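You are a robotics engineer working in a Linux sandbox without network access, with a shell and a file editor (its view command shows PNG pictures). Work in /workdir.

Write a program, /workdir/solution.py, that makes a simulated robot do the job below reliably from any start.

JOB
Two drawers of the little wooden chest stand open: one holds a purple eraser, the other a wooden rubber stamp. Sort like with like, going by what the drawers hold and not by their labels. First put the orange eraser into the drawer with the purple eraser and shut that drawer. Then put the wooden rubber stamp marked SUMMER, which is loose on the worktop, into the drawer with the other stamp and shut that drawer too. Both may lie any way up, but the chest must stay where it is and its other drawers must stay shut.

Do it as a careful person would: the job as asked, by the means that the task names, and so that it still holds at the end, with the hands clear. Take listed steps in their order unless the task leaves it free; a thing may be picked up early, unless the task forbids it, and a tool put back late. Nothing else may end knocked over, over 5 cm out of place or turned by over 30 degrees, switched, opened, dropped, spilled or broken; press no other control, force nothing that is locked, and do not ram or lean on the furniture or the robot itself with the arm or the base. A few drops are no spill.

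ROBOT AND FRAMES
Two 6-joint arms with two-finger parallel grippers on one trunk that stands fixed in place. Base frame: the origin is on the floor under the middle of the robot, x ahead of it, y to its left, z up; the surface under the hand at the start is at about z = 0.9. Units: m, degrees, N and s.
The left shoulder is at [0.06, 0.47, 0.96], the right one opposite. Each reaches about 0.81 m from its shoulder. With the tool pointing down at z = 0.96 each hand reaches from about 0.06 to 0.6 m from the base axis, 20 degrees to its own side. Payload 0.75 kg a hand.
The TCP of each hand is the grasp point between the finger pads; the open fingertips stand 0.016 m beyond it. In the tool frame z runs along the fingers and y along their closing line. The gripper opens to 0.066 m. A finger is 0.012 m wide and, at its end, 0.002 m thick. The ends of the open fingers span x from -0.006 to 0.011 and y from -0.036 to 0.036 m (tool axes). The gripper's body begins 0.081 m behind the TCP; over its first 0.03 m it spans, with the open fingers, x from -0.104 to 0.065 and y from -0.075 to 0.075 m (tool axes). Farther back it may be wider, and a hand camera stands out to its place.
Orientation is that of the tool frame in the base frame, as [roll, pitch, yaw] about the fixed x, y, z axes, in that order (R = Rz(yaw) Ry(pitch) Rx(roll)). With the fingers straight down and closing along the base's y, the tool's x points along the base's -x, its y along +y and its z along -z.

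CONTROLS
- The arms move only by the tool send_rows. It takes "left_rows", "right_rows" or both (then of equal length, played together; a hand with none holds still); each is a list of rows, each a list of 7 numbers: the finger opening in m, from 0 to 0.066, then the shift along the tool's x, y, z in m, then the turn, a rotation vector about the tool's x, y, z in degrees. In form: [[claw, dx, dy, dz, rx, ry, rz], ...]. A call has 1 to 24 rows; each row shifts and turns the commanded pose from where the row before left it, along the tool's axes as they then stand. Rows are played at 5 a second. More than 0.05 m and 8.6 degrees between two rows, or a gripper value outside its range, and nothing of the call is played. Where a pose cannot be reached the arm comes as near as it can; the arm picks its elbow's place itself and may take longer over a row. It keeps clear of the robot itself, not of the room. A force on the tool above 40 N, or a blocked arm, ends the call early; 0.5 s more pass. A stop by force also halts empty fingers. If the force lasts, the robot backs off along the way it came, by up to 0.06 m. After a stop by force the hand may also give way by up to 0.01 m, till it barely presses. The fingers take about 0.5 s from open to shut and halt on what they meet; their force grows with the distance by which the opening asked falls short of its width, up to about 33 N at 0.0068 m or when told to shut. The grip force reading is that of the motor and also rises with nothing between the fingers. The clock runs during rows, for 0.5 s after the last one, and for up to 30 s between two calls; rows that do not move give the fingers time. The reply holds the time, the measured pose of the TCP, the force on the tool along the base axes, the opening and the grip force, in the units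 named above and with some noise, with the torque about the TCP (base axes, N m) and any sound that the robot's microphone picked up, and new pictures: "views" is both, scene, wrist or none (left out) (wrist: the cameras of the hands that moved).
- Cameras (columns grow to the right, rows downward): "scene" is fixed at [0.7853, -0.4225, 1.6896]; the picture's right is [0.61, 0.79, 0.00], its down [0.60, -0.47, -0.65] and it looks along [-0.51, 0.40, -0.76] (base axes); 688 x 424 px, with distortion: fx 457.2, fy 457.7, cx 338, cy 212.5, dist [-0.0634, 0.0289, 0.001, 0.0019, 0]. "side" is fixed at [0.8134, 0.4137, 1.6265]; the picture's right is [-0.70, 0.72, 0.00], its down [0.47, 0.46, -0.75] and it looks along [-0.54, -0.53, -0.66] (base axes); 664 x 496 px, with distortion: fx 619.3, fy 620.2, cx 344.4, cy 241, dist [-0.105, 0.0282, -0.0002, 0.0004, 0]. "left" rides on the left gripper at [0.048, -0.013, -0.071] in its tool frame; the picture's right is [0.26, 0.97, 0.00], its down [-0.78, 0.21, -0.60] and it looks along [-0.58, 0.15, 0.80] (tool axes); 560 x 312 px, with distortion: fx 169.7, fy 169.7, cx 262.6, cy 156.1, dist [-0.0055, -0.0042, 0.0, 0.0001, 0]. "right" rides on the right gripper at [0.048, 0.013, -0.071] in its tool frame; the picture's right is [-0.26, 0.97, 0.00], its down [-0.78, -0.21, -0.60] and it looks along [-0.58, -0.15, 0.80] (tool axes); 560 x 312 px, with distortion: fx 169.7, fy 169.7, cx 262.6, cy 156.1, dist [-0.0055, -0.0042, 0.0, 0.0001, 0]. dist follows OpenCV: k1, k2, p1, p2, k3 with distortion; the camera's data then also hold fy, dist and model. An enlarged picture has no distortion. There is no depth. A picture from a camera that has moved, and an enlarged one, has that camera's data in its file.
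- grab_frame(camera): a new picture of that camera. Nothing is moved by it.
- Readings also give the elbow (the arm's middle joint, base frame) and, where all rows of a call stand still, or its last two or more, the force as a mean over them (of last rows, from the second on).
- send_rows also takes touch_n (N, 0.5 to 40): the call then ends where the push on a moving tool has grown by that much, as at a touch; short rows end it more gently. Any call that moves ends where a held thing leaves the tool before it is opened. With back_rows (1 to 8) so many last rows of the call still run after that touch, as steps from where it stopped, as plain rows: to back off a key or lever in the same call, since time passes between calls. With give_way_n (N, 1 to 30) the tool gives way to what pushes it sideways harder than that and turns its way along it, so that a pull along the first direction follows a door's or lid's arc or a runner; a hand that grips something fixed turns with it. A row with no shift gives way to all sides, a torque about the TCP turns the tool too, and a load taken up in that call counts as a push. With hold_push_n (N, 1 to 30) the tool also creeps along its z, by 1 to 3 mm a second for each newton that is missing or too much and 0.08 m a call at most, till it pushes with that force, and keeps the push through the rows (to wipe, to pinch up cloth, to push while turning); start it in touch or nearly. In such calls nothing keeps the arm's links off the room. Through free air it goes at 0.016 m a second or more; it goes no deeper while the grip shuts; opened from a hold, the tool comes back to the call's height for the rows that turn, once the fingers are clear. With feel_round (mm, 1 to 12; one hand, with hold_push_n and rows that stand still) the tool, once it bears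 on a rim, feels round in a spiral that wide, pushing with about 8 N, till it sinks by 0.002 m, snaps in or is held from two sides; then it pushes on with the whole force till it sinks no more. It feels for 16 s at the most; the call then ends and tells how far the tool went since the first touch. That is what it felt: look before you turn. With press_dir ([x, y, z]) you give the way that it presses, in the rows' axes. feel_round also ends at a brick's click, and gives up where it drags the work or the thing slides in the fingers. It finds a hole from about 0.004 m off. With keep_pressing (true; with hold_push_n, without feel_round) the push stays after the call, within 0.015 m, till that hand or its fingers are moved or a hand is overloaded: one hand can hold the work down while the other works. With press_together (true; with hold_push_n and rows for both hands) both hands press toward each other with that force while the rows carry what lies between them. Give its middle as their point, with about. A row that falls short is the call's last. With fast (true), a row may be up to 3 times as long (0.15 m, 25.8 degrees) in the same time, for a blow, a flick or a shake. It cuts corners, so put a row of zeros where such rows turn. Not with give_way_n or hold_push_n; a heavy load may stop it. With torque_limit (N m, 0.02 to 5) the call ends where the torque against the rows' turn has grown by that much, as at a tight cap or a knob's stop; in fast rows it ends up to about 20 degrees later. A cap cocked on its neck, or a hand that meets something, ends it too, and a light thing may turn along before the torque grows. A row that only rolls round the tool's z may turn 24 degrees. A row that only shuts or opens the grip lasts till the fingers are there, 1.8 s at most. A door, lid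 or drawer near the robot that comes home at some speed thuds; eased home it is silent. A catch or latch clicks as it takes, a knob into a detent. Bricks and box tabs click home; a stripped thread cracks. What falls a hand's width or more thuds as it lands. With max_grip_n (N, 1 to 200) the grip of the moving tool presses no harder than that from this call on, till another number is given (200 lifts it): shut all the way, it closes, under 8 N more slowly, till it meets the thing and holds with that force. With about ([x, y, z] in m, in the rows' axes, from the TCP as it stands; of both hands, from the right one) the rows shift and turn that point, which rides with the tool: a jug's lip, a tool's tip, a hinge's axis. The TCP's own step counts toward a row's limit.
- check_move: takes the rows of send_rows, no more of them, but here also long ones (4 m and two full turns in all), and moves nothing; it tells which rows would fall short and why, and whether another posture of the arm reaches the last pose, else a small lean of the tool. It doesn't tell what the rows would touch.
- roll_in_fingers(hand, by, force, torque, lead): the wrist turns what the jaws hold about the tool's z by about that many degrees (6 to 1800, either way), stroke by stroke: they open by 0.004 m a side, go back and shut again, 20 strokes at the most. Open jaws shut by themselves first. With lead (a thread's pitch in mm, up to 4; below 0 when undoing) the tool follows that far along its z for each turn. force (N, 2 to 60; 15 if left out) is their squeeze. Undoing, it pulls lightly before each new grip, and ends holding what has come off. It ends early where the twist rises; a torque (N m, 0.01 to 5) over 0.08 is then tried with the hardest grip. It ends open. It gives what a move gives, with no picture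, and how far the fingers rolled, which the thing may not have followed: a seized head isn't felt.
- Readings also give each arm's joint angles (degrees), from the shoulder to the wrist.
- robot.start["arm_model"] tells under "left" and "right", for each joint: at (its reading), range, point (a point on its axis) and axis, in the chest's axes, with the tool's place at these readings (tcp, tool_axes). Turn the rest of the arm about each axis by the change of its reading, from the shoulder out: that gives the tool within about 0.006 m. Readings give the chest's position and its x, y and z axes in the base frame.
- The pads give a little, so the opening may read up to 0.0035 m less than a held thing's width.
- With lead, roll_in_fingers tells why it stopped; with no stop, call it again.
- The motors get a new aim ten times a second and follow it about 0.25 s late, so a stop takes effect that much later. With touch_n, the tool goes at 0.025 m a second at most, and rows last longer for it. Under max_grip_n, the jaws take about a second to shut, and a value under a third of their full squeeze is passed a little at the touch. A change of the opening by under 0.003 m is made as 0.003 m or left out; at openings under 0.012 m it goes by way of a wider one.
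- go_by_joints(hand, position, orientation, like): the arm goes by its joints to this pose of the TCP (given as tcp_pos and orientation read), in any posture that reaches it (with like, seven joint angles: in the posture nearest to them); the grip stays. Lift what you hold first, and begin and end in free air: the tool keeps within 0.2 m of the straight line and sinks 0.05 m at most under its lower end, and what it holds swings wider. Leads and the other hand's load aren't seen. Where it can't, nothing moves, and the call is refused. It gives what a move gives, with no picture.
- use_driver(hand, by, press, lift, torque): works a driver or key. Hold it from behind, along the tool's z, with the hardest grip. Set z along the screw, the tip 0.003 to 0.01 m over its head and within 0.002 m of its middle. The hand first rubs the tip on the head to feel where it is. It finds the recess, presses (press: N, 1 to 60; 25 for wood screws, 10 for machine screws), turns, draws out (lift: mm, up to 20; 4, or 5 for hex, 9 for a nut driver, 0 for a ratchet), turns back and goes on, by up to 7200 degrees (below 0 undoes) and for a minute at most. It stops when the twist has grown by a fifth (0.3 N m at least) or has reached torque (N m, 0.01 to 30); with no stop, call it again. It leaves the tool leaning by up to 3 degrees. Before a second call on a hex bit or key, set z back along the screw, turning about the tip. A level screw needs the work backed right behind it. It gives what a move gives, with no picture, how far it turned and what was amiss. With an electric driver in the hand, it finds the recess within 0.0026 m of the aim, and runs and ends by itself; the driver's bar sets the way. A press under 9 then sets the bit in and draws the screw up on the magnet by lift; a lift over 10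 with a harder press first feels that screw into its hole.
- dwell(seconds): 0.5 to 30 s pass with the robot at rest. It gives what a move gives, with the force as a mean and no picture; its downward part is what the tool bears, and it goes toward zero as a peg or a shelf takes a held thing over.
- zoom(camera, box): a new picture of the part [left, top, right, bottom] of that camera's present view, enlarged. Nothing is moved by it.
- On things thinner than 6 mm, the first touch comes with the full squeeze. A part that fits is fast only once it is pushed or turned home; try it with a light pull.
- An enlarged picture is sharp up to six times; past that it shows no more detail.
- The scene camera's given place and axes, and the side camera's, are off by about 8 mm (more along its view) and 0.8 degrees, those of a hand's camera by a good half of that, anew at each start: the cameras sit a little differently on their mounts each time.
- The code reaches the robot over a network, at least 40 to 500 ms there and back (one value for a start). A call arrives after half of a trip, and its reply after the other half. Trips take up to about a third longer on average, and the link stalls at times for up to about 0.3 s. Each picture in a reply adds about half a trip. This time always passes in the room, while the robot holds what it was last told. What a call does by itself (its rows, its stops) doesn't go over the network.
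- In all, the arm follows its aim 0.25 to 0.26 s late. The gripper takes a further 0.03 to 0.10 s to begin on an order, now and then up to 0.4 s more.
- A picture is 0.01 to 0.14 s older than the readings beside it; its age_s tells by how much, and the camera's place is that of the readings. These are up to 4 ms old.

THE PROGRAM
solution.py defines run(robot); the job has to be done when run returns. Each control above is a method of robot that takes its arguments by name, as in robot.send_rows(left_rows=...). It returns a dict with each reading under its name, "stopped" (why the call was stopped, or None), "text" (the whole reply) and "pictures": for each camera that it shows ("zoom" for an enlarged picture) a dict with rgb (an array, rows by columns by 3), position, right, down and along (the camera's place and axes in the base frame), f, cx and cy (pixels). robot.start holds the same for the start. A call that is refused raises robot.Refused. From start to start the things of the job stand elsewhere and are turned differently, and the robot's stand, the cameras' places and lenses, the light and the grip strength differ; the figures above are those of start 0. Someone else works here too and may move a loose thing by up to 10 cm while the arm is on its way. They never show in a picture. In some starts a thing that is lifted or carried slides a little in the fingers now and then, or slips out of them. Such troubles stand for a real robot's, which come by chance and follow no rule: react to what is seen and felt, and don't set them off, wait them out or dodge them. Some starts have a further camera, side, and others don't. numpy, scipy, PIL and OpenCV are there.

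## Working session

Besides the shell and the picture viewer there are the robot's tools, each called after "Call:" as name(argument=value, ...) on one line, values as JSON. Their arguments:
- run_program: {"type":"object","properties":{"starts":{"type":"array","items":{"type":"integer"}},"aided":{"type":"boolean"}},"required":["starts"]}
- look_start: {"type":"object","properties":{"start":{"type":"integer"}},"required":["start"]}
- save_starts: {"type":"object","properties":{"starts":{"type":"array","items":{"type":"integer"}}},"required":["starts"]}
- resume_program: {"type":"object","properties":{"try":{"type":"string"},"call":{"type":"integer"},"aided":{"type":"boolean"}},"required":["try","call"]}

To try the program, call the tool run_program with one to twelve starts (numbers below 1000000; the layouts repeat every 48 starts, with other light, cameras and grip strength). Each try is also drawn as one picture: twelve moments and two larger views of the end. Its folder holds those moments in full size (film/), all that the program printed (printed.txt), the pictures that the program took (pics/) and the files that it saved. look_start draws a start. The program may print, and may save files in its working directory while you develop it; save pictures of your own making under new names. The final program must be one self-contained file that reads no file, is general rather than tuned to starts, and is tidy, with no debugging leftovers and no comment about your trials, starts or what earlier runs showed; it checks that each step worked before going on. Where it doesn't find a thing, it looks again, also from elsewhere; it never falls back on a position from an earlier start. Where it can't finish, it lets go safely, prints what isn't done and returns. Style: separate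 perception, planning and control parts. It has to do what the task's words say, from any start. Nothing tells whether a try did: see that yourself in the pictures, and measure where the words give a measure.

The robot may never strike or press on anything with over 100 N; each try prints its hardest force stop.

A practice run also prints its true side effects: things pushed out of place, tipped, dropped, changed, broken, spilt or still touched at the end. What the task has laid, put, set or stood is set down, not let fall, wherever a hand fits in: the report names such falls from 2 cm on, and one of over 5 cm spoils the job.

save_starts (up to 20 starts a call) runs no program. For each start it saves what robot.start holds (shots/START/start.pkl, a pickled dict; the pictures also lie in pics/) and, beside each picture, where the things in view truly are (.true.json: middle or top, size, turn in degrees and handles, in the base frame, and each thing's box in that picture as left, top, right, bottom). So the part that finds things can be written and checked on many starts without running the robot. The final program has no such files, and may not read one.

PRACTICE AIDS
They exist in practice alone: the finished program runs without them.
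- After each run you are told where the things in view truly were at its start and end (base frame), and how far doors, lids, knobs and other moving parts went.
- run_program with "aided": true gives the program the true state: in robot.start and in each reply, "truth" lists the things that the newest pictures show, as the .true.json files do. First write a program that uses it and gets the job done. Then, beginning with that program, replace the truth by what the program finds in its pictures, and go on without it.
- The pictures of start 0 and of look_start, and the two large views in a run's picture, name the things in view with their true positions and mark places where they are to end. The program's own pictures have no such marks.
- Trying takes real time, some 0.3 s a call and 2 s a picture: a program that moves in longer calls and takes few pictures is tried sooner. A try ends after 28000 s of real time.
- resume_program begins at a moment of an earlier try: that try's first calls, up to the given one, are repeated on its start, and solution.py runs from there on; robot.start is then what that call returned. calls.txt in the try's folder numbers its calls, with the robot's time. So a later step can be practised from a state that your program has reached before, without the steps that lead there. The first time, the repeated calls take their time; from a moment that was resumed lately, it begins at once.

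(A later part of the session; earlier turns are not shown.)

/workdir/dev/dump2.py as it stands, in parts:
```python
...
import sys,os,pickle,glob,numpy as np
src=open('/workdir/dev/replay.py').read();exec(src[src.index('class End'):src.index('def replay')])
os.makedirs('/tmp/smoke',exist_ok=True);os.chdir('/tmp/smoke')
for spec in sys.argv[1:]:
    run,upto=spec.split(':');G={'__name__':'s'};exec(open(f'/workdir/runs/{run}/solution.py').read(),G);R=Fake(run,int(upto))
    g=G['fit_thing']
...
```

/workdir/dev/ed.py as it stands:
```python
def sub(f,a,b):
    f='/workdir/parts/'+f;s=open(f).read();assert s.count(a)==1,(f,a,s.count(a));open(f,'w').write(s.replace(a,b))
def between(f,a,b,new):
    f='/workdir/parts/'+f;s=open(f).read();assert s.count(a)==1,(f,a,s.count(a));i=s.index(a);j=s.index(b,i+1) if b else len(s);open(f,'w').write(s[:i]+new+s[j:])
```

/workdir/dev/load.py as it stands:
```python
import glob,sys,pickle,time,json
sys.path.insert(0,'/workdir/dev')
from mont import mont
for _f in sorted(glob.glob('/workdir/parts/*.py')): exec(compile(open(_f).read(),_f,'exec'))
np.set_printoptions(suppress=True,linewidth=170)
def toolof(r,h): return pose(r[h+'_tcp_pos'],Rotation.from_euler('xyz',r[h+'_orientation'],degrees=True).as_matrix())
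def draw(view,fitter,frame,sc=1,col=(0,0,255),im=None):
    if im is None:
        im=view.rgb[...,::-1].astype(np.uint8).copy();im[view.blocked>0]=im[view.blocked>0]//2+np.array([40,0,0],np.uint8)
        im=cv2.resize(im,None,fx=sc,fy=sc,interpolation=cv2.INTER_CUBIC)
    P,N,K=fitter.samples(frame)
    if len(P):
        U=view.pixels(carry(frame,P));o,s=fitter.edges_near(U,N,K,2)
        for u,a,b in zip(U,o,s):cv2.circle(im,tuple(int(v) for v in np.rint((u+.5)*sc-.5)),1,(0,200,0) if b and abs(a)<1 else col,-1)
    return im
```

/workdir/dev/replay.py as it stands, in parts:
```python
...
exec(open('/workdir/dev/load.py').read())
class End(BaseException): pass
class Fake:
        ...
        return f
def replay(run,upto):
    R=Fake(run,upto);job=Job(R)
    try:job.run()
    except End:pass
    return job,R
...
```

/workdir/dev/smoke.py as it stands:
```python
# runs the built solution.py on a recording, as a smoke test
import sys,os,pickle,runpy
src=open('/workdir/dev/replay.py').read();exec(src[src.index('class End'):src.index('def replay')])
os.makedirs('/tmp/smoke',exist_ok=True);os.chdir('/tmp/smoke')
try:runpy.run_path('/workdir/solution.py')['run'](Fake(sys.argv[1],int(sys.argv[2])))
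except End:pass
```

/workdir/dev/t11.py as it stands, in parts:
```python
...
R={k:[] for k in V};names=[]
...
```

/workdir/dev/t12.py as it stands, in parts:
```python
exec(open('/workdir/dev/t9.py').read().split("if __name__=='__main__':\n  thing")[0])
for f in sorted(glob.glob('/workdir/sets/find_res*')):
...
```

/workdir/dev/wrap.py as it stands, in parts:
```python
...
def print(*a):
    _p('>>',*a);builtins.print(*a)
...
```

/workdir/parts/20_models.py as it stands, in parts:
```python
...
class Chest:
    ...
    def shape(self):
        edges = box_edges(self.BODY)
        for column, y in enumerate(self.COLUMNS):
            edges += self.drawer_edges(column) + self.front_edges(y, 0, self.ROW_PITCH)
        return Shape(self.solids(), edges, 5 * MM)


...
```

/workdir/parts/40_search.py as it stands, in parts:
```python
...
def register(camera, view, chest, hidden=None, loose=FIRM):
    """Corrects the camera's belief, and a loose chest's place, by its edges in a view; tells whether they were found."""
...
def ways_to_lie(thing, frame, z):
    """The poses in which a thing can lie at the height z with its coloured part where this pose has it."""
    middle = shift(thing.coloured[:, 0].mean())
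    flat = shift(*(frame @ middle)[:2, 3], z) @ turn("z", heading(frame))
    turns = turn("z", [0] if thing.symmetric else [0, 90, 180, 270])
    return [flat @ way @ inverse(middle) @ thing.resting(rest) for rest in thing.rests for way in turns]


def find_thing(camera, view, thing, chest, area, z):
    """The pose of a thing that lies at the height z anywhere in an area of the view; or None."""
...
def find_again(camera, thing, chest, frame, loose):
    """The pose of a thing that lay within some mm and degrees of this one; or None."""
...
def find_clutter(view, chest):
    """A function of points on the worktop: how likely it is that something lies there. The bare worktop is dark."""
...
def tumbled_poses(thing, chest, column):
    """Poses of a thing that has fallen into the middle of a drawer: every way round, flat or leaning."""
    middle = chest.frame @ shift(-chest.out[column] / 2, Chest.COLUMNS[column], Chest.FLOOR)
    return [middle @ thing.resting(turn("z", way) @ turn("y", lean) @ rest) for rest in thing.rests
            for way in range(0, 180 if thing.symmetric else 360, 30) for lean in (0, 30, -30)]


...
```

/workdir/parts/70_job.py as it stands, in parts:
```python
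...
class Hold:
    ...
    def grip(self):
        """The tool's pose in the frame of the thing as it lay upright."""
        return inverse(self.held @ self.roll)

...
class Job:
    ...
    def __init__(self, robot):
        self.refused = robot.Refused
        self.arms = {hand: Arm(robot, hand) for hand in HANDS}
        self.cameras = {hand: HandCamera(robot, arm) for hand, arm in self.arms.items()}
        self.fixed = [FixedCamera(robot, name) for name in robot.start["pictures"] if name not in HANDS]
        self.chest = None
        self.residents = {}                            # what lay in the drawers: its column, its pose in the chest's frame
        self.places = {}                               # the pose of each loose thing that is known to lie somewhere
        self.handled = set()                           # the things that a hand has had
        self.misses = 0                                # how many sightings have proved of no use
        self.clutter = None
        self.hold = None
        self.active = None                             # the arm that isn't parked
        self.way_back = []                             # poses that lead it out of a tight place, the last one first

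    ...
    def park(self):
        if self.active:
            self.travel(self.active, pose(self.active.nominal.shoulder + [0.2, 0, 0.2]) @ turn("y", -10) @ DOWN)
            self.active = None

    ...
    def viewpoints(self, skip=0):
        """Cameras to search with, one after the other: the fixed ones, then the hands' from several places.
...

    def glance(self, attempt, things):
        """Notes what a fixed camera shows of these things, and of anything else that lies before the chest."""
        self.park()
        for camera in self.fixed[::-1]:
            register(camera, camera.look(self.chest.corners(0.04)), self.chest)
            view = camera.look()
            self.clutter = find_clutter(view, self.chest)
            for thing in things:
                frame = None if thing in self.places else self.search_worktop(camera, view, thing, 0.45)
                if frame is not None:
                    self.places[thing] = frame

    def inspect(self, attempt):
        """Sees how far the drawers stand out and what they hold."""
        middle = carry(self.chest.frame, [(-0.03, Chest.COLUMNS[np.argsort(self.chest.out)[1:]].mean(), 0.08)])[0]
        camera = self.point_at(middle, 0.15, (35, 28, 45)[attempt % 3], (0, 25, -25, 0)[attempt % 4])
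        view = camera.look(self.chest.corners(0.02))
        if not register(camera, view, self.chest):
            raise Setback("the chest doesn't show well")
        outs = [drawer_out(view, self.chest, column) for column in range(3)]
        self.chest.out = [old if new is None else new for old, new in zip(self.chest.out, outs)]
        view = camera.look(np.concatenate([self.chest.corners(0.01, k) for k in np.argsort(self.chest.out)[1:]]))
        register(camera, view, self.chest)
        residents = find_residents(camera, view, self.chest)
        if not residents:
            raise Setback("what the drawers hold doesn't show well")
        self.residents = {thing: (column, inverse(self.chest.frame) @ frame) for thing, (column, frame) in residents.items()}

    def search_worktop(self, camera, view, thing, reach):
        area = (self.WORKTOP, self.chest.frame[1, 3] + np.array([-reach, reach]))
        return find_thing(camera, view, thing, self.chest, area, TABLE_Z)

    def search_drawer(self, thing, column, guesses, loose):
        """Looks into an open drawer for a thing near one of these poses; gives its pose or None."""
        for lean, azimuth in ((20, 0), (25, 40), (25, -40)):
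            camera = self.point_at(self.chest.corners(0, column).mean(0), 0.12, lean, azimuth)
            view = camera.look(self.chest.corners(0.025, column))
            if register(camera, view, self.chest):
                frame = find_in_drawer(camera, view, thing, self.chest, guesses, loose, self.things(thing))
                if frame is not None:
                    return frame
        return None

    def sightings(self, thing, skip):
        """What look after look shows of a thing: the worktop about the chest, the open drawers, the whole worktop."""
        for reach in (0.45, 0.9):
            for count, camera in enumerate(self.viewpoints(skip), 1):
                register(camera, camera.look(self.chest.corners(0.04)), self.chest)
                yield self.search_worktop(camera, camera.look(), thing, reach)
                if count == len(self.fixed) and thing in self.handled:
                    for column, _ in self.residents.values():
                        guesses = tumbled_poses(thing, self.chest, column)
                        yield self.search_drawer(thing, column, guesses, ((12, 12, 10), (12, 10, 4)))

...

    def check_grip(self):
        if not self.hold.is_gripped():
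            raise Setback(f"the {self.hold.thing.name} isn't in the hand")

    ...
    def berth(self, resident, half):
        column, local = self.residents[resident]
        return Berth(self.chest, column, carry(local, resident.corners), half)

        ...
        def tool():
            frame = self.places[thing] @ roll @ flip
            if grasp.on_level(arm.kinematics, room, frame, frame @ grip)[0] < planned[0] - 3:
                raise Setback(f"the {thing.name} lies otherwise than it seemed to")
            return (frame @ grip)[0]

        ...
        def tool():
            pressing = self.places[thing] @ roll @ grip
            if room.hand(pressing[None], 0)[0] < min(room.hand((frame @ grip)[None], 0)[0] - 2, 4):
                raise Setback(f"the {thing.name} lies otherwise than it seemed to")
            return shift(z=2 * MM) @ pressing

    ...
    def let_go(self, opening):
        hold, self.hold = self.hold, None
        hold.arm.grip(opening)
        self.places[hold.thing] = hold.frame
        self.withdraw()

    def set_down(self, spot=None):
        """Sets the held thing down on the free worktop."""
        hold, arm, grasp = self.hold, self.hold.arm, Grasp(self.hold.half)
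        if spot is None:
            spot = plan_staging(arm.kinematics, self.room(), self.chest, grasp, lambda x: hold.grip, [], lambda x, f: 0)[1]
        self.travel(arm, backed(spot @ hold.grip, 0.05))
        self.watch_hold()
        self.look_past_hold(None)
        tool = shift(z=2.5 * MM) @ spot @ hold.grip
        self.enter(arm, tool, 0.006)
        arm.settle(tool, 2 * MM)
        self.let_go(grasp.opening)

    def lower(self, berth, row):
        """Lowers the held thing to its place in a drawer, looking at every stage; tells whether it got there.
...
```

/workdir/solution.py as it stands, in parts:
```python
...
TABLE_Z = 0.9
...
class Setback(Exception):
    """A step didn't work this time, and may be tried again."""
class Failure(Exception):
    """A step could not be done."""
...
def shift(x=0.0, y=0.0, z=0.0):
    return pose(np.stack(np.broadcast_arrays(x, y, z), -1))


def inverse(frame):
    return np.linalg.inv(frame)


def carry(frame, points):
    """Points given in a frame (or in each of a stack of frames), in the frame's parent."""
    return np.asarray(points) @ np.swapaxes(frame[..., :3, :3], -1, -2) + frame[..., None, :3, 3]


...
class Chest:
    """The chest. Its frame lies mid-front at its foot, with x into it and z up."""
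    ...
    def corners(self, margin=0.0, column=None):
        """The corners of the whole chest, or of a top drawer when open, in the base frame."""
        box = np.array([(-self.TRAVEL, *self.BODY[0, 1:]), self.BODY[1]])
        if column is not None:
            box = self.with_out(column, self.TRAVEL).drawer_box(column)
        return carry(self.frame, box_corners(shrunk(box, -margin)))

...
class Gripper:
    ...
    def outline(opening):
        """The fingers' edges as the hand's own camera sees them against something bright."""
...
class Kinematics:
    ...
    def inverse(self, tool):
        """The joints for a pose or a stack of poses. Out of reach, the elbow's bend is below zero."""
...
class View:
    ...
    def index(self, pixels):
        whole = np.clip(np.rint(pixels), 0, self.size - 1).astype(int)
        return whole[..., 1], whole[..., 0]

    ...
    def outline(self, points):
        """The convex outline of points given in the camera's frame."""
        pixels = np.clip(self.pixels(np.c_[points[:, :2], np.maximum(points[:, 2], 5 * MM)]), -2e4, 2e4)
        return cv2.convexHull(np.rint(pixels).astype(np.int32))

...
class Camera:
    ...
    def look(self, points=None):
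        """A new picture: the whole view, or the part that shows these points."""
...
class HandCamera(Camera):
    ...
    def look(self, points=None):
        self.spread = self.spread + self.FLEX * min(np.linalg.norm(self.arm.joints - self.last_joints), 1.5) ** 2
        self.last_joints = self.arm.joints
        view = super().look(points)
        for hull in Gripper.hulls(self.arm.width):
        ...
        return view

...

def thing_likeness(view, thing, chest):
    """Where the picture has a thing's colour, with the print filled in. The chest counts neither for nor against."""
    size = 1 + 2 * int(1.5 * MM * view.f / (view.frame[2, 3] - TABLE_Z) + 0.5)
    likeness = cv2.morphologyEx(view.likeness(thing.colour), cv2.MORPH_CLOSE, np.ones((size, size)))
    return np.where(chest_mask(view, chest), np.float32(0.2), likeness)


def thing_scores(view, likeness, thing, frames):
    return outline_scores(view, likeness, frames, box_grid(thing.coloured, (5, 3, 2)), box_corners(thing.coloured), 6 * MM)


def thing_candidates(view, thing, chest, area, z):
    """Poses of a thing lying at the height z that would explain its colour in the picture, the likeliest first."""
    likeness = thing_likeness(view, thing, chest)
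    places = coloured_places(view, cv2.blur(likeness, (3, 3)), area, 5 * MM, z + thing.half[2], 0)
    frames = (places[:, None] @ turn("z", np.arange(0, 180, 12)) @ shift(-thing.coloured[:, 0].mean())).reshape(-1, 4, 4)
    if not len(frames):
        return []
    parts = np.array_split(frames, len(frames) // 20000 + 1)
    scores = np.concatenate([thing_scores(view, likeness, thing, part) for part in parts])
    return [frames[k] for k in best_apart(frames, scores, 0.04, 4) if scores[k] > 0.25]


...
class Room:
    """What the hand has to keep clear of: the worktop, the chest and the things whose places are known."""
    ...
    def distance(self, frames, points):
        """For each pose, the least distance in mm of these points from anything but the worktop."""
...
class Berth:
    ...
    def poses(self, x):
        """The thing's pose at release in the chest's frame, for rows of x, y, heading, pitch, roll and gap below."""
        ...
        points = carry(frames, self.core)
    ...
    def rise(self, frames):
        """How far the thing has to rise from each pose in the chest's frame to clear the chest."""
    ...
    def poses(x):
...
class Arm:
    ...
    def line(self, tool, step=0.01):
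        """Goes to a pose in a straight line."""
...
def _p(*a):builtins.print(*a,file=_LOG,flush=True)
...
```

Call:
run_program(starts=[93], aided=true)

```text
start 93: the program ran to its end; ended at 433 s after 225 calls; force stops 0; side effects: none; picture: runs/019_start93/film.png
truly, at the start (base frame, m): eraser middle [0.469, -0.17, 0.906], turned -76.0 degrees; inside of the tags drawer top [0.521, -0.129, 0.958], turned -90.0 degrees; tags drawer middle [0.518, -0.129, 0.97], slid to 0.075 (shut 0.0, open 0.075); summer stamp middle [0.552, 0.114, 0.913], turned 162.0 degrees; gems drawer middle [0.518, -0.05, 0.97], slid to 0.075 (shut 0.0, open 0.075); eraser middle [0.54, -0.128, 0.964], turned -90.0 degrees; school stamp middle [0.54, -0.05, 0.971], turned -90.0 degrees; foam square middle [0.533, 0.268, 0.901], turned -90.0 degrees; scraps drawer middle [0.593, -0.129, 0.92], slid to 0.0 (shut 0.0, open 0.075); trim chest middle [0.6, -0.05, 0.952], turned -90.0 degrees; spares drawer middle [0.593, -0.05, 0.92], slid to 0.0 (shut 0.0, open 0.075); foam square middle [0.545, 0.231, 0.901], turned -90.0 degrees; buttons drawer middle [0.593, 0.029, 0.97], slid to 0.0 (shut 0.0, open 0.075); foam square liner middle [0.57, 0.25, 0.9], turned -90.0 degrees; foam square middle [0.558, 0.206, 0.901], turned -90.0 degrees
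truly, at the end (base frame, m): eraser middle [0.582, -0.123, 0.97], turned 42.0 degrees; tags drawer middle [0.597, -0.127, 0.97], slid to 0.0 (shut 0.0, open 0.075); summer stamp middle [0.579, -0.048, 0.971], turned 93.0 degrees; gems drawer middle [0.596, -0.048, 0.97], slid to 0.0006 (shut 0.0, open 0.075); foam square middle [0.533, 0.268, 0.901], turned -90.0 degrees
truly, parts that move: tags drawer slides from 0 (shut) to 75 (open) mm: 75 at the start, -0 to 75 on the way, 0 at the end; gems drawer slides from 0 (shut) to 75 (open) mm: 75 at the start, -0 to 75 on the way, 0.6 at the end; scraps drawer slides from 0 (shut) to 75 (open) mm: 0 at the start, 0 to 0 on the way, 0 at the end; spares drawer slides from 0 (shut) to 75 (open) mm: 0 at the start, 0 to 0 on the way, 0 at the end; buttons drawer slides from 0 (shut) to 75 (open) mm: 0 at the start, 0 to 0 on the way, 0 at the end; studs drawer slides from 0 (shut) to 75 (open) mm: 0 at the start, 0 to 0 on the way, 0 at the end; second middle drawer unit drawer slides from 0 (shut) to 475 (open) mm: 0 at the start, 0 to 0 on the way, 0 at the end
Done: put the orange eraser with the purple eraser
Done: shut the purple eraser's drawer
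Trying again: the SUMMER stamp isn't where it was.
Done: put the SUMMER stamp with the other stamp
Done: shut the other stamp's drawer
cpu 112 calls 225
```

```bash
cd /workdir && grep -v "^    \[" runs/019_start93/log.txt | sed -n 14,140p | grep -v "register\|drawer_out\|follow_chest\|find_held" | cut -c1-200
```

```text
  [17] find_thing side f7 mk 0.97 sh 0.77 n 122 su 2.0 corr [ 0.5 -0.2  0.1] 0.1 -> [ 464.2 -177.2  906. ] rpy[  0.  -0. -76.] ERR [-0.   1.5 -0. ] yaw-0 T(0)
  [21] find_thing side f8 mk 0.02 sh 0.66 n 40 su 2.2 corr [0. 0. 0.] 0.0 -> None
  [27] find_thing scene f10 mk 0.04 sh 0.51 n 37 su 1.6 corr [0. 0. 0.] 0.0 -> None
  plan_stowing -46.2 [58.  21.2]
  plan_stowing 1.4 [-37.5  -4.1]
  plan_stowing -16.2 [58.  21.2]
  plan_stowing 4.5 [1.  6.9]
  plan_staging -32.8 [355.3 -59.  906. ] rpy[ 0.  0. -2.]
  plan_staging -0.3 [347.8 -59.3 906. ] rpy[ 0.  0. 14.]
[27] plan_pick -> right  [-41.3  -0. ] [347.8 -59.3 906. ] rpy[ 0.  0. 14.]
[27] pick orange eraser right  [-41.3  -0. ]
  [29] find_again right f11 mk 0.93 sh 0.85 n 137 su 0.4 corr [ 1.5  1.1 -0.4] 0.6 -> [ 464.3 -177.6  906. ] rpy[  0.  -0. -76.] ERR [ 0.2  1.1 -0. ] yaw-1 T(0)
  [31] find_again right f12 mk 0.93 sh 0.83 n 132 su 0.4 corr [ 0.4 -0.2  0.1] 0.2 -> [ 464.2 -177.6  906. ] rpy[  0.  -0. -76.] ERR [ 0.1  1.1 -0. ] yaw-1 T(0)
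[35] set_down [347.8 -59.3 906. ] rpy[ 0.  0. 14.]
[40] let_go 0.0400
  plan_stowing -46.2 [58.  21.2]
  plan_stowing 4.6 [1.4 7.5]
[42] plan_pick -> right  [1.4 7.5] None
[42] pick orange eraser right  [1.4 7.5]
  [45] find_again right f15 mk 0.93 sh 0.76 n 131 su 1.8 corr [-7.8 -1.   4.3] 2.9 -> [343.5 -58.3 908.5] rpy[   0.    0. -170.] ERR [-1.1  1.9  2.5] yaw-1 T(0)
  [47] find_again right f16 mk 0.93 sh 0.69 n 111 su 1.5 corr [-1.2  1.1  0.2] 1.1 -> [343.3 -58.4 908.5] rpy[   0.    0. -171.] ERR [-1.3  1.8  2.5] yaw-1 T(0)
[51] put_in purple eraser
  plan_release 5.0 [-36.  -78.7  38.7 -19.9  -2.    4. ]
[56] lower  [-36.  -78.7  38.7 -19.9  -2.    4. ]
[73] let_go 0.0260
[75] look_after_release orange eraser 0
[75] search_drawer orange eraser 0  8 8 8 4 4 3
  [77] find_in_drawer right f28 mk 0.93 sh 0.70 n 74 su 2.5 corr [0. 0. 0.] 0.0 -> [ 502.6 -133.2  968.1] rpy[-19.  -9.  38.] ERR [ 2.7 -0.7 -1.9] yaw-0 T(12)
>> Done: put the orange eraser with the purple eraser
[77] shut 0 0
  plan_push -12.7 [-17.2 -69.1  76.7] rpy[-120.   19. -150.]
  plan_push 6.7 [-19.2 -82.3  80.2] rpy[153.  42. 162.]
>> Done: shut the purple eraser's drawer
[100] glance 0 
  [107] find_thing side f40 mk 0.02 sh 0.67 n 40 su 2.3 corr [0. 0. 0.] 0.0 -> None
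  [113] find_thing scene f42 mk 0.05 sh 0.52 n 37 su 2.6 corr [0. 0. 0.] 0.0 -> None
[113] locate SUMMER stamp
  [119] find_thing scene f44 mk 0.05 sh 0.51 n 37 su 2.5 corr [0. 0. 0.] 0.0 -> None
  [125] find_thing side f46 mk 0.02 sh 0.68 n 41 su 2.5 corr [0. 0. 0.] 0.0 -> None
  [129] find_thing right f48 mk 0.98 sh 0.77 n 126 su 2.0 corr [-0.1  0.  -0.6] 0.1 -> [544.  104.8 913. ] rpy[  0.   0. -18.] ERR [-1.2 -1.8  0. ] yaw-0 T(0)
  plan_stowing -1.8 [-38.2   9.1]
  plan_stowing -27.7 [-34.1   1.3]
  plan_stowing -0.9 [-36.   16.5]
  plan_stowing 2.3 [-34.1   1.3]
  plan_staging -0.2 [381.9 -58.5 913. ] rpy[  0.   0. 153.]
  plan_staging -227.1 [351.7 -59.  913. ] rpy[  0.   0. -20.]
[129] plan_pick -> left  [22.  0.] [381.9 -58.5 913. ] rpy[  0.   0. 153.]
[129] pick SUMMER stamp left  [22.  0.]
  [133] find_again left f49 mk 0.97 sh 0.86 n 139 su 1.7 corr [ -8.4 -12.4  -0.9] 4.9 -> [547.3 103.  913. ] rpy[  0.   0. -19.] ERR [ 2.1 -3.6  0. ] yaw-1 T(0)
  [136] find_again left f51 mk -0.12 sh 0.10 n 16 su 0.5 corr [0. 0. 0.] 0.0 -> None
  [140] find_thing left f52 mk 0.03 sh 0.93 n 32 su 1.6 corr [0. 0. 0.] 0.0 -> None
>> Trying again: the SUMMER stamp isn't where it was.
[142] locate SUMMER stamp
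  [150] find_thing side f54 mk 0.02 sh 0.71 n 43 su 2.5 corr [0. 0. 0.] 0.0 -> None
  [154] find_thing right f56 mk 0.98 sh 0.85 n 138 su 1.0 corr [ 0.2 -0.3 -0.8] 0.1 -> [481.7 102.5 913. ] rpy[ -0.  -0. 164.] ERR [-0.5 -2.6  0. ] yaw-1 T(0)
  plan_stowing -1.8 [-40.9  18.2]
  plan_stowing -27.7 [-34.1   1.3]
  plan_stowing -1.4 [-37.1  18. ]
  plan_stowing 2.3 [-34.1   1.3]
  plan_staging -0.1 [321.4 -59.3 913. ] rpy[ 0.  0. 98.]
  plan_staging -186.9 [379.3 -58.7 913. ] rpy[ 0.  0. 17.]
[154] plan_pick -> left  [14.9 -0. ] [321.4 -59.3 913. ] rpy[ 0.  0. 98.]
[154] pick SUMMER stamp left  [14.9 -0. ]
  [158] find_again left f57 mk 0.97 sh 0.77 n 110 su 1.1 corr [-0.6 -0.2 -3.1] 0.4 -> [483.1 108.  913. ] rpy[ -0.  -0. 164.] ERR [1.  2.9 0. ] yaw-0 T(0)
  [160] find_again left f58 mk 0.97 sh 0.84 n 136 su 1.7 corr [ 0.5 -0.3  0.5] 0.7 -> [483. 107. 913.] rpy[ -0.  -0. 165.] ERR [0.9 1.9 0. ] yaw0 T(0)
[164] set_down [321.4 -59.3 913. ] rpy[ 0.  0. 98.]
[170] let_go 0.0460
  plan_stowing -1.8 [-43.4  16.7]
  plan_stowing 2.4 [-38.3  -1.1]
[172] plan_pick -> right  [-38.3  -1.1] None
[172] pick SUMMER stamp right  [-38.3  -1.1]
  [175] find_again right f61 mk 0.94 sh 0.62 n 123 su 2.3 corr [0.8 2.6 3.3] 5.2 -> [326.2 -67.2 915.8] rpy[ 0. -0. 97.] ERR [ 0.8 -2.2  2.8] yaw3 T(0)
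  [177] find_again right f62 mk 0.97 sh 0.70 n 113 su 2.5 corr [ 2.6 -3.6  0.4] 1.4 -> [325.7 -66.6 915.8] rpy[-0. -0. 97.] ERR [ 0.3 -1.5  2.8] yaw2 T(0)
[181] put_in other stamp
  plan_release 2.0 [-42.5  -0.3  91.2  96.3   0.2  14.3]
[185] lower  [-42.5  -0.3  91.2  96.3   0.2  14.3]
```

```bash
cd /workdir && ls runs/019_start93/pics | sed -n 1,40p | tr '\n' ' '; python - <<'EOF'
import pickle,cv2,numpy as np
st,log=pickle.load(open('/workdir/runs/019_start93/rec.pkl','rb'))
ims=[]
for k in (103,109,137):
    n,a,r=log[k-1];print(k,n,a);im=r['pictures']['zoom']['rgb'][...,::-1];ims.append(cv2.resize(im,(664,int(im.shape[0]*664/im.shape[1]))))
h=max(i.shape[0] for i in ims);cv2.imwrite('/tmp/m.png',np.hstack([np.pad(i,((0,h-i.shape[0]),(0,0),(0,0))) for i in ims]))
EOF
```

```text
000_left.json 000_left.png 000_right.json 000_right.png 000_scene.json 000_scene.png 000_side.json 000_side.png 003_zoom.json 003_zoom.png 008_zoom.json 008_zoom.png 011_zoom.json 011_zoom.png 012_zoom.json 012_zoom.png 015_zoom.json 015_zoom.png 016_zoom.json 016_zoom.png 019_zoom.json 019_zoom.png 020_zoom.json 020_zoom.png 021_zoom.json 021_zoom.png 022_zoom.json 022_zoom.png 023_zoom.json 023_zoom.png 024_zoom.json 024_zoom.png 025_zoom.json 025_zoom.png 027_zoom.json 027_zoom.png 028_zoom.json 028_zoom.png 029_zoom.json 029_zoom.png 103 zoom {'camera': 'side', 'box': [0, 0, 664, 496]}
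109 zoom {'camera': 'scene', 'box': [0, 0, 688, 424]}
137 zoom {'camera': 'left', 'box': [0, 0, 560, 312]}
```

View /tmp/m.png

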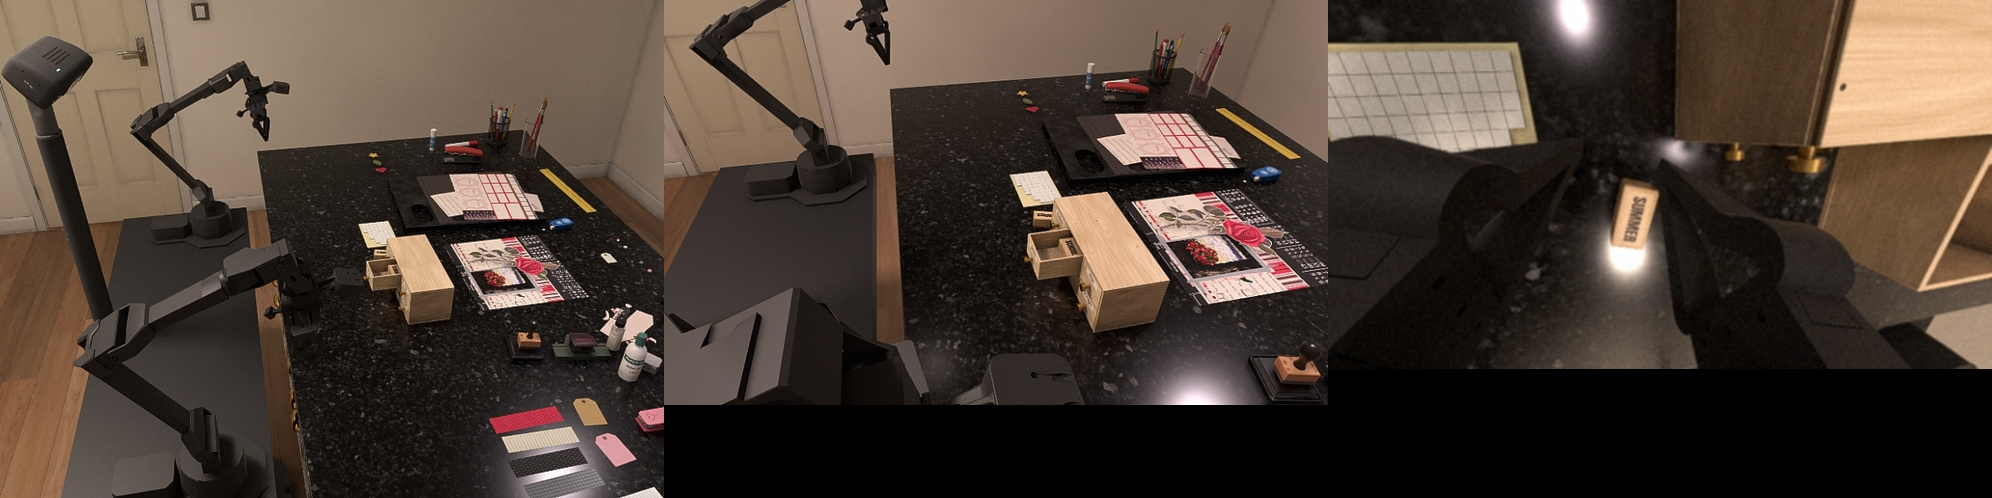

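```bash
cd /workdir && cat dev/replay.py | head -40; cat > /tmp/t.py <<'EOF'
import sys,os,pickle,glob,numpy as np,cv2
src=open('/workdir/dev/replay.py').read();exec(src[src.index('class End'):src.index('def replay')])
os.makedirs('/tmp/smoke',exist_ok=True);os.chdir('/tmp/smoke')
run='019_start93';G={'__name__':'s'};exec(open(f'/workdir/runs/{run}/solution.py').read(),G);R=Fake(run,141)
g=G['thing_candidates'];ims=[]
def f(v,thing,chest,area,z):
    r=g(v,thing,chest,area,z)
    if R.n>=137:
        L=G['thing_likeness'](v,thing,chest);im=np.hstack([v.rgb[...,::-1],L[...,None].repeat(3,2)*255]).astype(np.uint8).copy()
        for F in r:cv2.polylines(im,[v.outline(G['carry'](G['inverse'](v.frame)@F,thing.corners))],True,(0,255,0))
        ims.append(im);print(R.n,[(F[:2,3].round(3),G['thing_scores'](v,L,thing,F[None]).round(2)) for F in r])
    return r
G['thing_candidates']=f
try:G['run'](R)
except End:pass
cv2.imwrite('/tmp/m.png',np.vstack(ims))
EOF
python /tmp/t.py | tail
```

```text
# replay(run, upto): runs the current parts on a recording till call `upto`; gives the Job
exec(open('/workdir/dev/load.py').read())
class End(BaseException): pass
class Fake:
    class Refused(Exception): pass
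    def __init__(s,run,upto):
        s.start,s.log=pickle.load(open(f'/workdir/runs/{run}/rec.pkl','rb'));s.n=0;s.upto=upto
    def __getattr__(s,name):
        def f(**k):
            if s.n>=min(s.upto,len(s.log)):raise End
            n,kk,r=s.log[s.n];s.n+=1
            if n!=name:print('DIVERGED',s.n,n,name);raise End
            return r
        return f
def replay(run,upto):
    R=Fake(run,upto);job=Job(R)
    try:job.run()
    except End:pass
    return job,R
def pic(R,n): return R.log[n-1][2]['pictures']['zoom']
Done: put the orange eraser with the purple eraser
Done: shut the purple eraser's drawer
137 [(array([0.5, 0.1]), array([0.6], dtype=float32)), (array([0.6, 0.2]), array([0.6], dtype=float32)), (array([0.6, 0.2]), array([0.3], dtype=float32))]
138 [(array([0.5, 0.1]), array([0.6], dtype=float32))]
139 [(array([0.6, 0.2]), array([0.6], dtype=float32)), (array([0.6, 0.2]), array([0.3], dtype=float32))]
140 [(array([0.6, 0.2]), array([0.6], dtype=float32)), (array([0.6, 0.2]), array([0.3], dtype=float32))]
Trying again: the SUMMER stamp isn't where it was.
cpu 66 calls 141
```

View /tmp/m.png

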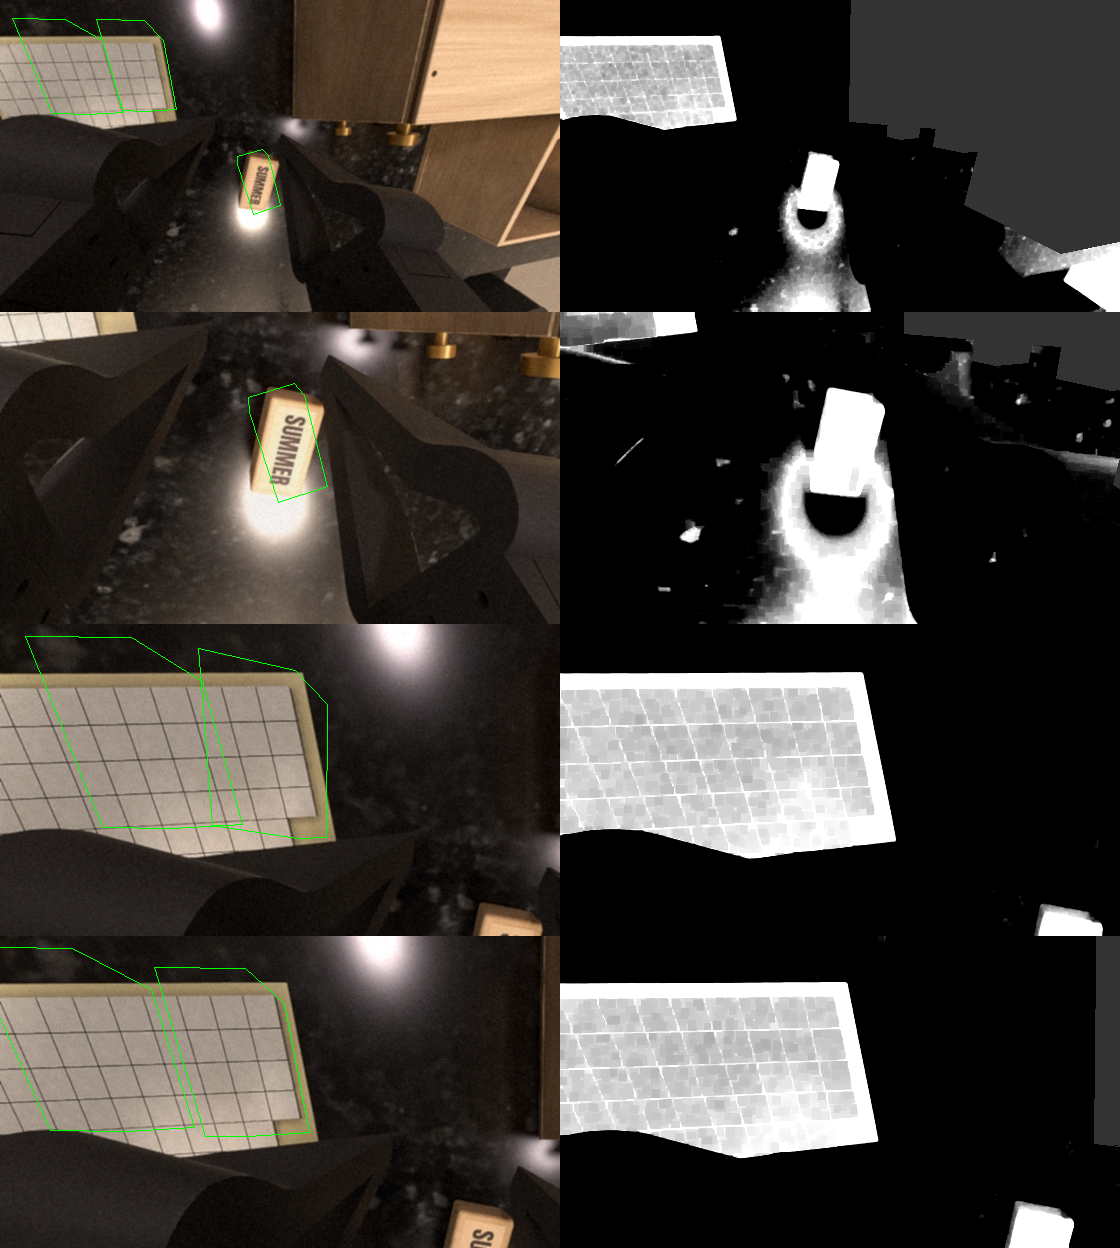

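```bash
cd /workdir && cat > /tmp/e1.py <<'EOF'
exec(open('/workdir/dev/ed.py').read())
sub('40_search.py','[0] if thing.symmetric else [0, 90, 180, 270]','[0, 30, -30] if thing.symmetric else np.arange(0, 360, 45)')
between('70_job.py','    def sightings(self','    def check_grip(self):','''    def sightings(self, thing):
        """What look after look shows of a thing: from where the hand is, about the chest, in the drawers, all over."""
        if self.active:
            yield self.search_worktop(self.cameras[self.active.hand], thing, 0.45)
        for reach in (0.45, 0.9):
            for count, camera in enumerate(self.viewpoints(self.misses // 2 % 5), 1):
                yield self.search_worktop(camera, thing, reach)
                if count == len(self.fixed) and thing in self.handled:
                    for column, _ in self.residents.values():
                        guesses = tumbled_poses(thing, self.chest, column)
                        yield self.search_drawer(thing, column, guesses, ((12, 12, 10), (12, 10, 4)))

    def locate(self, thing):
        for frame in self.sightings(thing):
            if frame is not None:
                return frame
        raise Failure(f"the {thing.name} wasn't found")

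    def sight(self, camera, thing, loose):
        """Looks again at a thing from close by, and at the chest if that is near."""
        frame = self.places.pop(thing)
        if Room(self.chest).distance(frame[None], thing.corners)[0] < 50:
            register(camera, camera.look(self.chest.corners(0.02)), self.chest)
        frame = find_again(camera, thing, self.chest, frame, loose)
        if frame is None:
            self.misses += 1
            raise Setback(f"the {thing.name} isn't where it was")
        self.places[thing] = frame

''')
between('70_job.py','    def glance(self','    def inspect(','''    def glance(self, attempt, things):
        """Notes what the fixed cameras show of these things, and of anything else that lies before the chest."""
        self.park()
        for camera in self.fixed[::-1]:
            for thing in things:
                frame = None if thing in self.places else self.search_worktop(camera, thing, 0.45)
                if frame is not None:
                    self.places[thing] = frame
        camera = self.fixed[0]
        register(camera, camera.look(self.chest.corners(0.04)), self.chest)
        self.clutter = find_clutter(camera.look(), self.chest)

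''')
between('70_job.py','    def search_worktop(','    def search_drawer(','''    def search_worktop(self, camera, thing, reach):
        """Looks for a thing on the worktop, this far to either side of the chest; gives its pose or None."""
        register(camera, camera.look(self.chest.corners(0.04)), self.chest)
        area = (self.WORKTOP, self.chest.frame[1, 3] + np.array([-reach, reach]))
        return find_thing(camera, camera.look(), thing, self.chest, area, TABLE_Z)

''')
sub('70_job.py','''        self.let_go(grasp.opening)
''','''        self.let_go(grasp.opening)
        self.places[hold.thing] = spot @ inverse(hold.roll)
''')
sub('70_job.py',"# how many sightings have proved of no use","# sightings that were of no use; other cameras then look first")
EOF
python /tmp/e1.py
cat > dev/x_drag.py <<'EOF'

# ---- practice: drag first, then drop in and about the drawer ----
_done={};_rng=np.random.default_rng(int(abs(time.time())*1000)%100000)
_opp=Job.plan_pick
def _pp(self,thing,resident,may_stage):
    if _DRAG and not _done.get(('drag',thing)) and inverse(self.chest.frame)[0]@self.places[thing][:,3]>-.15:
        _done[('drag',thing)]=1;return None
    return _opp(self,thing,resident,may_stage)
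Job.plan_pick=_pp
_olow=Job.lower
def _low(self,berth,row):
    hold,arm=self.hold,self.hold.arm;k=_done.get(hold.thing,0)
    if k>=_DROPS:return _olow(self,berth,row)
    _done[hold.thing]=k+1;rise=berth.rise(berth.poses(row[None]))[0];back=_rng.choice(_BACK)
    arm.line(shift(-back,0,0)@berth.tool(row,rise,hold.grip));_p('   DROP',hold.thing.name,back)
    arm.grip(berth.release+.006);arm.grip(0)
    raise Setback('dropped for practice')
Job.lower=_low
_oh=Chest.holds
def _holds(self,column,points):
    r=_oh(self,column,points);_p('   holds',r,(carry(inverse(self.frame),points).max(0)*1000));return r
Chest.holds=_holds
EOF
dev/build.sh dev; (echo "_DRAG,_DROPS,_BACK=1,3,[0.0,0.01,0.02,0.03,0.045,0.07]"; cat dev/x_drag.py) >> solution.py; python dev/smoke.py 019_start93 20 | tail -3
```

```text
cpu 7 calls 20
```

Call:
run_program(starts=[163,141,99], aided=true)

```text
start 163: the program ran to its end; ended at 621 s after 331 calls; force stops 0; side effects: trim chest was pushed out of place; picture: runs/020_start163/film.png
truly, at the start (base frame, m): eraser middle [0.406, -0.295, 0.906], turned 145.0 degrees; inside of the tags drawer top [0.521, -0.179, 0.958], turned -90.0 degrees; tags drawer middle [0.518, -0.179, 0.97], slid to 0.075 (shut 0.0, open 0.075); summer stamp middle [0.484, -0.072, 0.913], turned -100.0 degrees; inside of the gems drawer top [0.521, -0.1, 0.958], turned -90.0 degrees; gems drawer middle [0.518, -0.1, 0.97], slid to 0.075 (shut 0.0, open 0.075); eraser middle [0.54, -0.178, 0.964], turned -90.0 degrees; school stamp middle [0.54, -0.1, 0.971], turned -90.0 degrees; scraps drawer middle [0.593, -0.179, 0.92], slid to 0.0 (shut 0.0, open 0.075); trim chest middle [0.6, -0.1, 0.952], turned -90.0 degrees; buttons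 drawer middle [0.593, -0.021, 0.97], slid to 0.0 (shut 0.0, open 0.075); top left drawer unit drawer middle [0.477, 0.55, 0.779], slid to 0.0 (shut 0.0, open 0.475)
truly, at the end (base frame, m): eraser middle [0.605, -0.124, 0.989], turned 12.0 degrees; tags drawer middle [0.643, -0.139, 0.97], slid to 0.025 (shut 0.0, open 0.075); summer stamp middle [0.484, -0.072, 0.913], turned -100.0 degrees; inside of the gems drawer top [0.581, -0.072, 0.958], turned -78.0 degrees; gems drawer middle [0.578, -0.073, 0.97], slid to 0.075 (shut 0.0, open 0.075); foam square middle [0.533, 0.243, 0.901], turned -90.0 degrees
truly, parts that move: tags drawer slides from 0 (shut) to 75 (open) mm: 75 at the start, 24.6 to 75 on the way, 25 at the end; gems drawer slides from 0 (shut) to 75 (open) mm: 75 at the start, 75 to 75 on the way, 75 at the end; scraps drawer slides from 0 (shut) to 75 (open) mm: 0 at the start, 0 to 0 on the way, 0 at the end; buttons drawer slides from 0 (shut) to 75 (open) mm: 0 at the start, 0 to 0 on the way, 0 at the end; top left drawer unit drawer slides from 0 (shut) to 475 (open) mm: 0 at the start, 0 to 0 on the way, 0 at the end; studs drawer slides from 0 (shut) to 75 (open) mm: 0 at the start, 0 to 0 on the way, 0 at the end; spares drawer slides from 0 (shut) to 75 (open) mm: 0 at the start, 0 to 0 on the way, -0 at the end; second middle drawer unit drawer slides from 0 (shut) to 475 (open) mm: 0 at the start, 0 to 0 on the way, 0 at the end
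Trying again: the orange eraser isn't where it was.
Trying again: dropped for practice.
Trying again: dropped for practice.
Trying again: dropped for practice.
Trying again: no hand can get at the orange eraser.
Trying again: no hand can get at the orange eraser.
Done: put the orange eraser with the purple eraser
Trying again: the chest slid with the drawer.
Trying again: the chest slid with the drawer.
Trying again: the chest doesn't show well.
Trying again: the chest slid with the drawer.
Trying again: the chest slid with the drawer.
Trying again: the chest slid with the drawer.
Trying again: the chest slid with the drawer.
Trying again: the chest slid with the drawer.
Trying again: the chest slid with the drawer.
Trying again: the chest slid with the drawer.
Trying again: the chest slid with the drawer.
Trying again: the chest slid with the drawer.
Giving up, as the chest slid with the drawer. Not done: shut the purple eraser's drawer; put the SUMMER stamp with the other stamp; shut the other stamp's drawer.
cpu 166 calls 331

start 141: the program ran to its end; ended at 695 s after 330 calls; force stops 0; side effects: trim chest was pushed out of place; picture: runs/020_start141/film.png
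truly, at the start (base frame, m): eraser middle [0.469, -0.17, 0.906], turned -76.0 degrees; inside of the tags drawer top [0.521, -0.129, 0.958], turned -90.0 degrees; tags drawer middle [0.518, -0.129, 0.97], slid to 0.075 (shut 0.0, open 0.075); summer stamp middle [0.552, 0.114, 0.913], turned 162.0 degrees; gems drawer middle [0.518, -0.05, 0.97], slid to 0.075 (shut 0.0, open 0.075); eraser middle [0.54, -0.128, 0.964], turned -90.0 degrees; school stamp middle [0.54, -0.05, 0.971], turned -90.0 degrees; scraps drawer middle [0.593, -0.129, 0.92], slid to 0.0 (shut 0.0, open 0.075); trim chest middle [0.6, -0.05, 0.952], turned -90.0 degrees; foam square middle [0.57, 0.256, 0.901], turned -90.0 degrees; spares drawer middle [0.593, -0.05, 0.92], slid to 0.0 (shut 0.0, open 0.075); foam square liner middle [0.57, 0.25, 0.9], turned -90.0 degrees; foam square middle [0.558, 0.231, 0.901], turned -90.0 degrees; foam square middle [0.57, 0.244, 0.901], turned -90.0 degrees; buttons drawer middle [0.593, 0.029, 0.97], slid to 0.0 (shut 0.0, open 0.075); foam square middle [0.558, 0.219, 0.901], turned -90.0 degrees
truly, at the end (base frame, m): eraser middle [0.609, -0.031, 0.989], turned -5.0 degrees; inside of the tags drawer top [0.649, -0.043, 0.958], turned -95.0 degrees; tags drawer middle [0.646, -0.043, 0.97], slid to 0.0144 (shut 0.0, open 0.075); summer stamp middle [0.549, 0.12, 0.913], turned 171.0 degrees; inside of the gems drawer top [0.595, 0.04, 0.958], turned -95.0 degrees; gems drawer middle [0.593, 0.041, 0.97], slid to 0.075 (shut 0.0, open 0.075); foam square middle [0.533, 0.293, 0.901], turned -90.0 degrees; foam square middle [0.533, 0.281, 0.901], turned -90.0 degrees; foam square middle [0.533, 0.268, 0.901], turned -90.0 degrees; foam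 square middle [0.545, 0.281, 0.901], turned -90.0 degrees; foam square middle [0.545, 0.268, 0.901], turned -90.0 degrees; foam square middle [0.558, 0.281, 0.901], turned -90.0 degrees
truly, parts that move: tags drawer slides from 0 (shut) to 75 (open) mm: 75 at the start, 14 to 75 on the way, 14.4 at the end; gems drawer slides from 0 (shut) to 75 (open) mm: 75 at the start, 75 to 75 on the way, 75 at the end; scraps drawer slides from 0 (shut) to 75 (open) mm: 0 at the start, 0 to 0 on the way, 0 at the end; spares drawer slides from 0 (shut) to 75 (open) mm: 0 at the start, 0 to 0 on the way, 0 at the end; buttons drawer slides from 0 (shut) to 75 (open) mm: 0 at the start, 0 to 0 on the way, 0 at the end; studs drawer slides from 0 (shut) to 75 (open) mm: 0 at the start, 0 to 0 on the way, 0 at the end; top middle drawer unit drawer slides from 0 (shut) to 475 (open) mm: 0 at the start, 0 to 0 on the way, 0 at the end; second middle drawer unit drawer slides from 0 (shut) to 475 (open) mm: 0 at the start, 0 to 0 on the way, 0 at the end
Trying again: dropped for practice.
Trying again: dropped for practice.
Done: put the orange eraser with the purple eraser
Trying again: the chest slid with the drawer.
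Trying again: the chest slid with the drawer.
Trying again: the chest slid with the drawer.
Trying again: the chest slid with the drawer.
Trying again: the chest slid with the drawer.
Trying again: the chest slid with the drawer.
Trying again: the chest slid with the drawer.
Trying again: the chest slid with the drawer.
Trying again: the chest slid with the drawer.
Trying again: the chest slid with the drawer.
Trying again: the chest slid with the drawer.
Trying again: the chest slid with the drawer.
Giving up, as the chest slid with the drawer. Not done: shut the purple eraser's drawer; put the SUMMER stamp with the other stamp; shut the other stamp's drawer.
cpu 117 calls 330

start 99: the program ran to its end; ended at 763 s after 265 calls; force stops 0; side effects: none; picture: runs/020_start99/film.png
truly, at the start (base frame, m): eraser middle [0.461, -0.113, 0.906], turned 129.0 degrees; inside of the tags drawer top [0.571, 0.021, 0.958], turned -90.0 degrees; tags drawer middle [0.568, 0.021, 0.97], slid to 0.075 (shut 0.0, open 0.075); summer stamp middle [0.462, 0.293, 0.913], turned -14.0 degrees; inside of the gems drawer top [0.571, 0.1, 0.958], turned -90.0 degrees; gems drawer middle [0.568, 0.1, 0.97], slid to 0.075 (shut 0.0, open 0.075); school stamp middle [0.59, 0.1, 0.971], turned -90.0 degrees; eraser middle [0.59, 0.022, 0.964], turned -90.0 degrees; buttons drawer middle [0.643, 0.179, 0.97], slid to 0.0 (shut 0.0, open 0.075); trim chest middle [0.65, 0.1, 0.952], turned -90.0 degrees; studs drawer middle [0.643, 0.179, 0.92], slid to 0.0 (shut 0.0, open 0.075); top right drawer unit drawer middle [0.527, -0.45, 0.779], slid to 0.0 (shut 0.0, open 0.475); foam square middle [0.608, 0.357, 0.901], turned -90.0 degrees
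truly, at the end (base frame, m): eraser middle [0.535, 0.011, 0.988], turned 0.0 degrees; inside of the tags drawer top [0.571, 0.021, 0.958], turned -90.0 degrees; tags drawer middle [0.568, 0.021, 0.97], slid to 0.075 (shut 0.0, open 0.075); summer stamp middle [0.462, 0.293, 0.913], turned -14.0 degrees; inside of the gems drawer top [0.571, 0.1, 0.958], turned -90.0 degrees; gems drawer middle [0.568, 0.1, 0.97], slid to 0.075 (shut 0.0, open 0.075); foam square middle [0.583, 0.456, 0.901], turned -90.0 degrees; foam square middle [0.583, 0.443, 0.901], turned -90.0 degrees; foam square middle [0.583, 0.431, 0.901], turned -90.0 degrees; foam square middle [0.583, 0.419, 0.901], turned -90.0 degrees; foam square middle [0.595, 0.456, 0.901], turned -90.0 degrees; foam square middle [0.595, 0.443, 0.901], turned -90.0 degrees; foam square middle [0.595, 0.431, 0.901], turned -90.0 degrees; foam square middle [0.595, 0.419, 0.901], turned -90.0 degrees; foam square middle [0.595, 0.406, 0.901], turned -90.0 degrees; foam square middle [0.595, 0.394, 0.901], turned -90.0 degrees
truly, parts that move: tags drawer slides from 0 (shut) to 75 (open) mm: 75 at the start, 75 to 75 on the way, 75 at the end; gems drawer slides from 0 (shut) to 75 (open) mm: 75 at the start, 75 to 75 on the way, 75 at the end; buttons drawer slides from 0 (shut) to 75 (open) mm: 0 at the start, 0 to 0 on the way, 0 at the end; studs drawer slides from 0 (shut) to 75 (open) mm: 0 at the start, 0 to 0 on the way, 0 at the end; top right drawer unit drawer slides from 0 (shut) to 475 (open) mm: 0 at the start, 0 to 0 on the way, 0 at the end; scraps drawer slides from 0 (shut) to 75 (open) mm: 0 at the start, 0 to 0 on the way, 0 at the end; top middle drawer unit drawer slides from 0 (shut)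 to 475 (open) mm: 0 at the start, 0 to 0 on the way, 0 at the end; spares drawer slides from 0 (shut) to 75 (open) mm: 0 at the start, 0 to 0 on the way, 0 at the end
Trying again: dropped for practice.
Trying again: dropped for practice.
Trying again: dropped for practice.
Trying again: no hand can get at the orange eraser.
Trying again: no hand can get at the orange eraser.
Trying again: no hand can get at the orange eraser.
Trying again: no hand can get at the orange eraser.
Trying again: no hand can get at the orange eraser.
Trying again: no hand can get at the orange eraser.
Trying again: no hand can get at the orange eraser.
Trying again: no hand can get at the orange eraser.
Trying again: no hand can get at the orange eraser.
Giving up, as no hand can get at the orange eraser. Not done: put the orange eraser with the purple eraser; shut the purple eraser's drawer; put the SUMMER stamp with the other stamp; shut the other stamp's drawer.
cpu 445 calls 265
```

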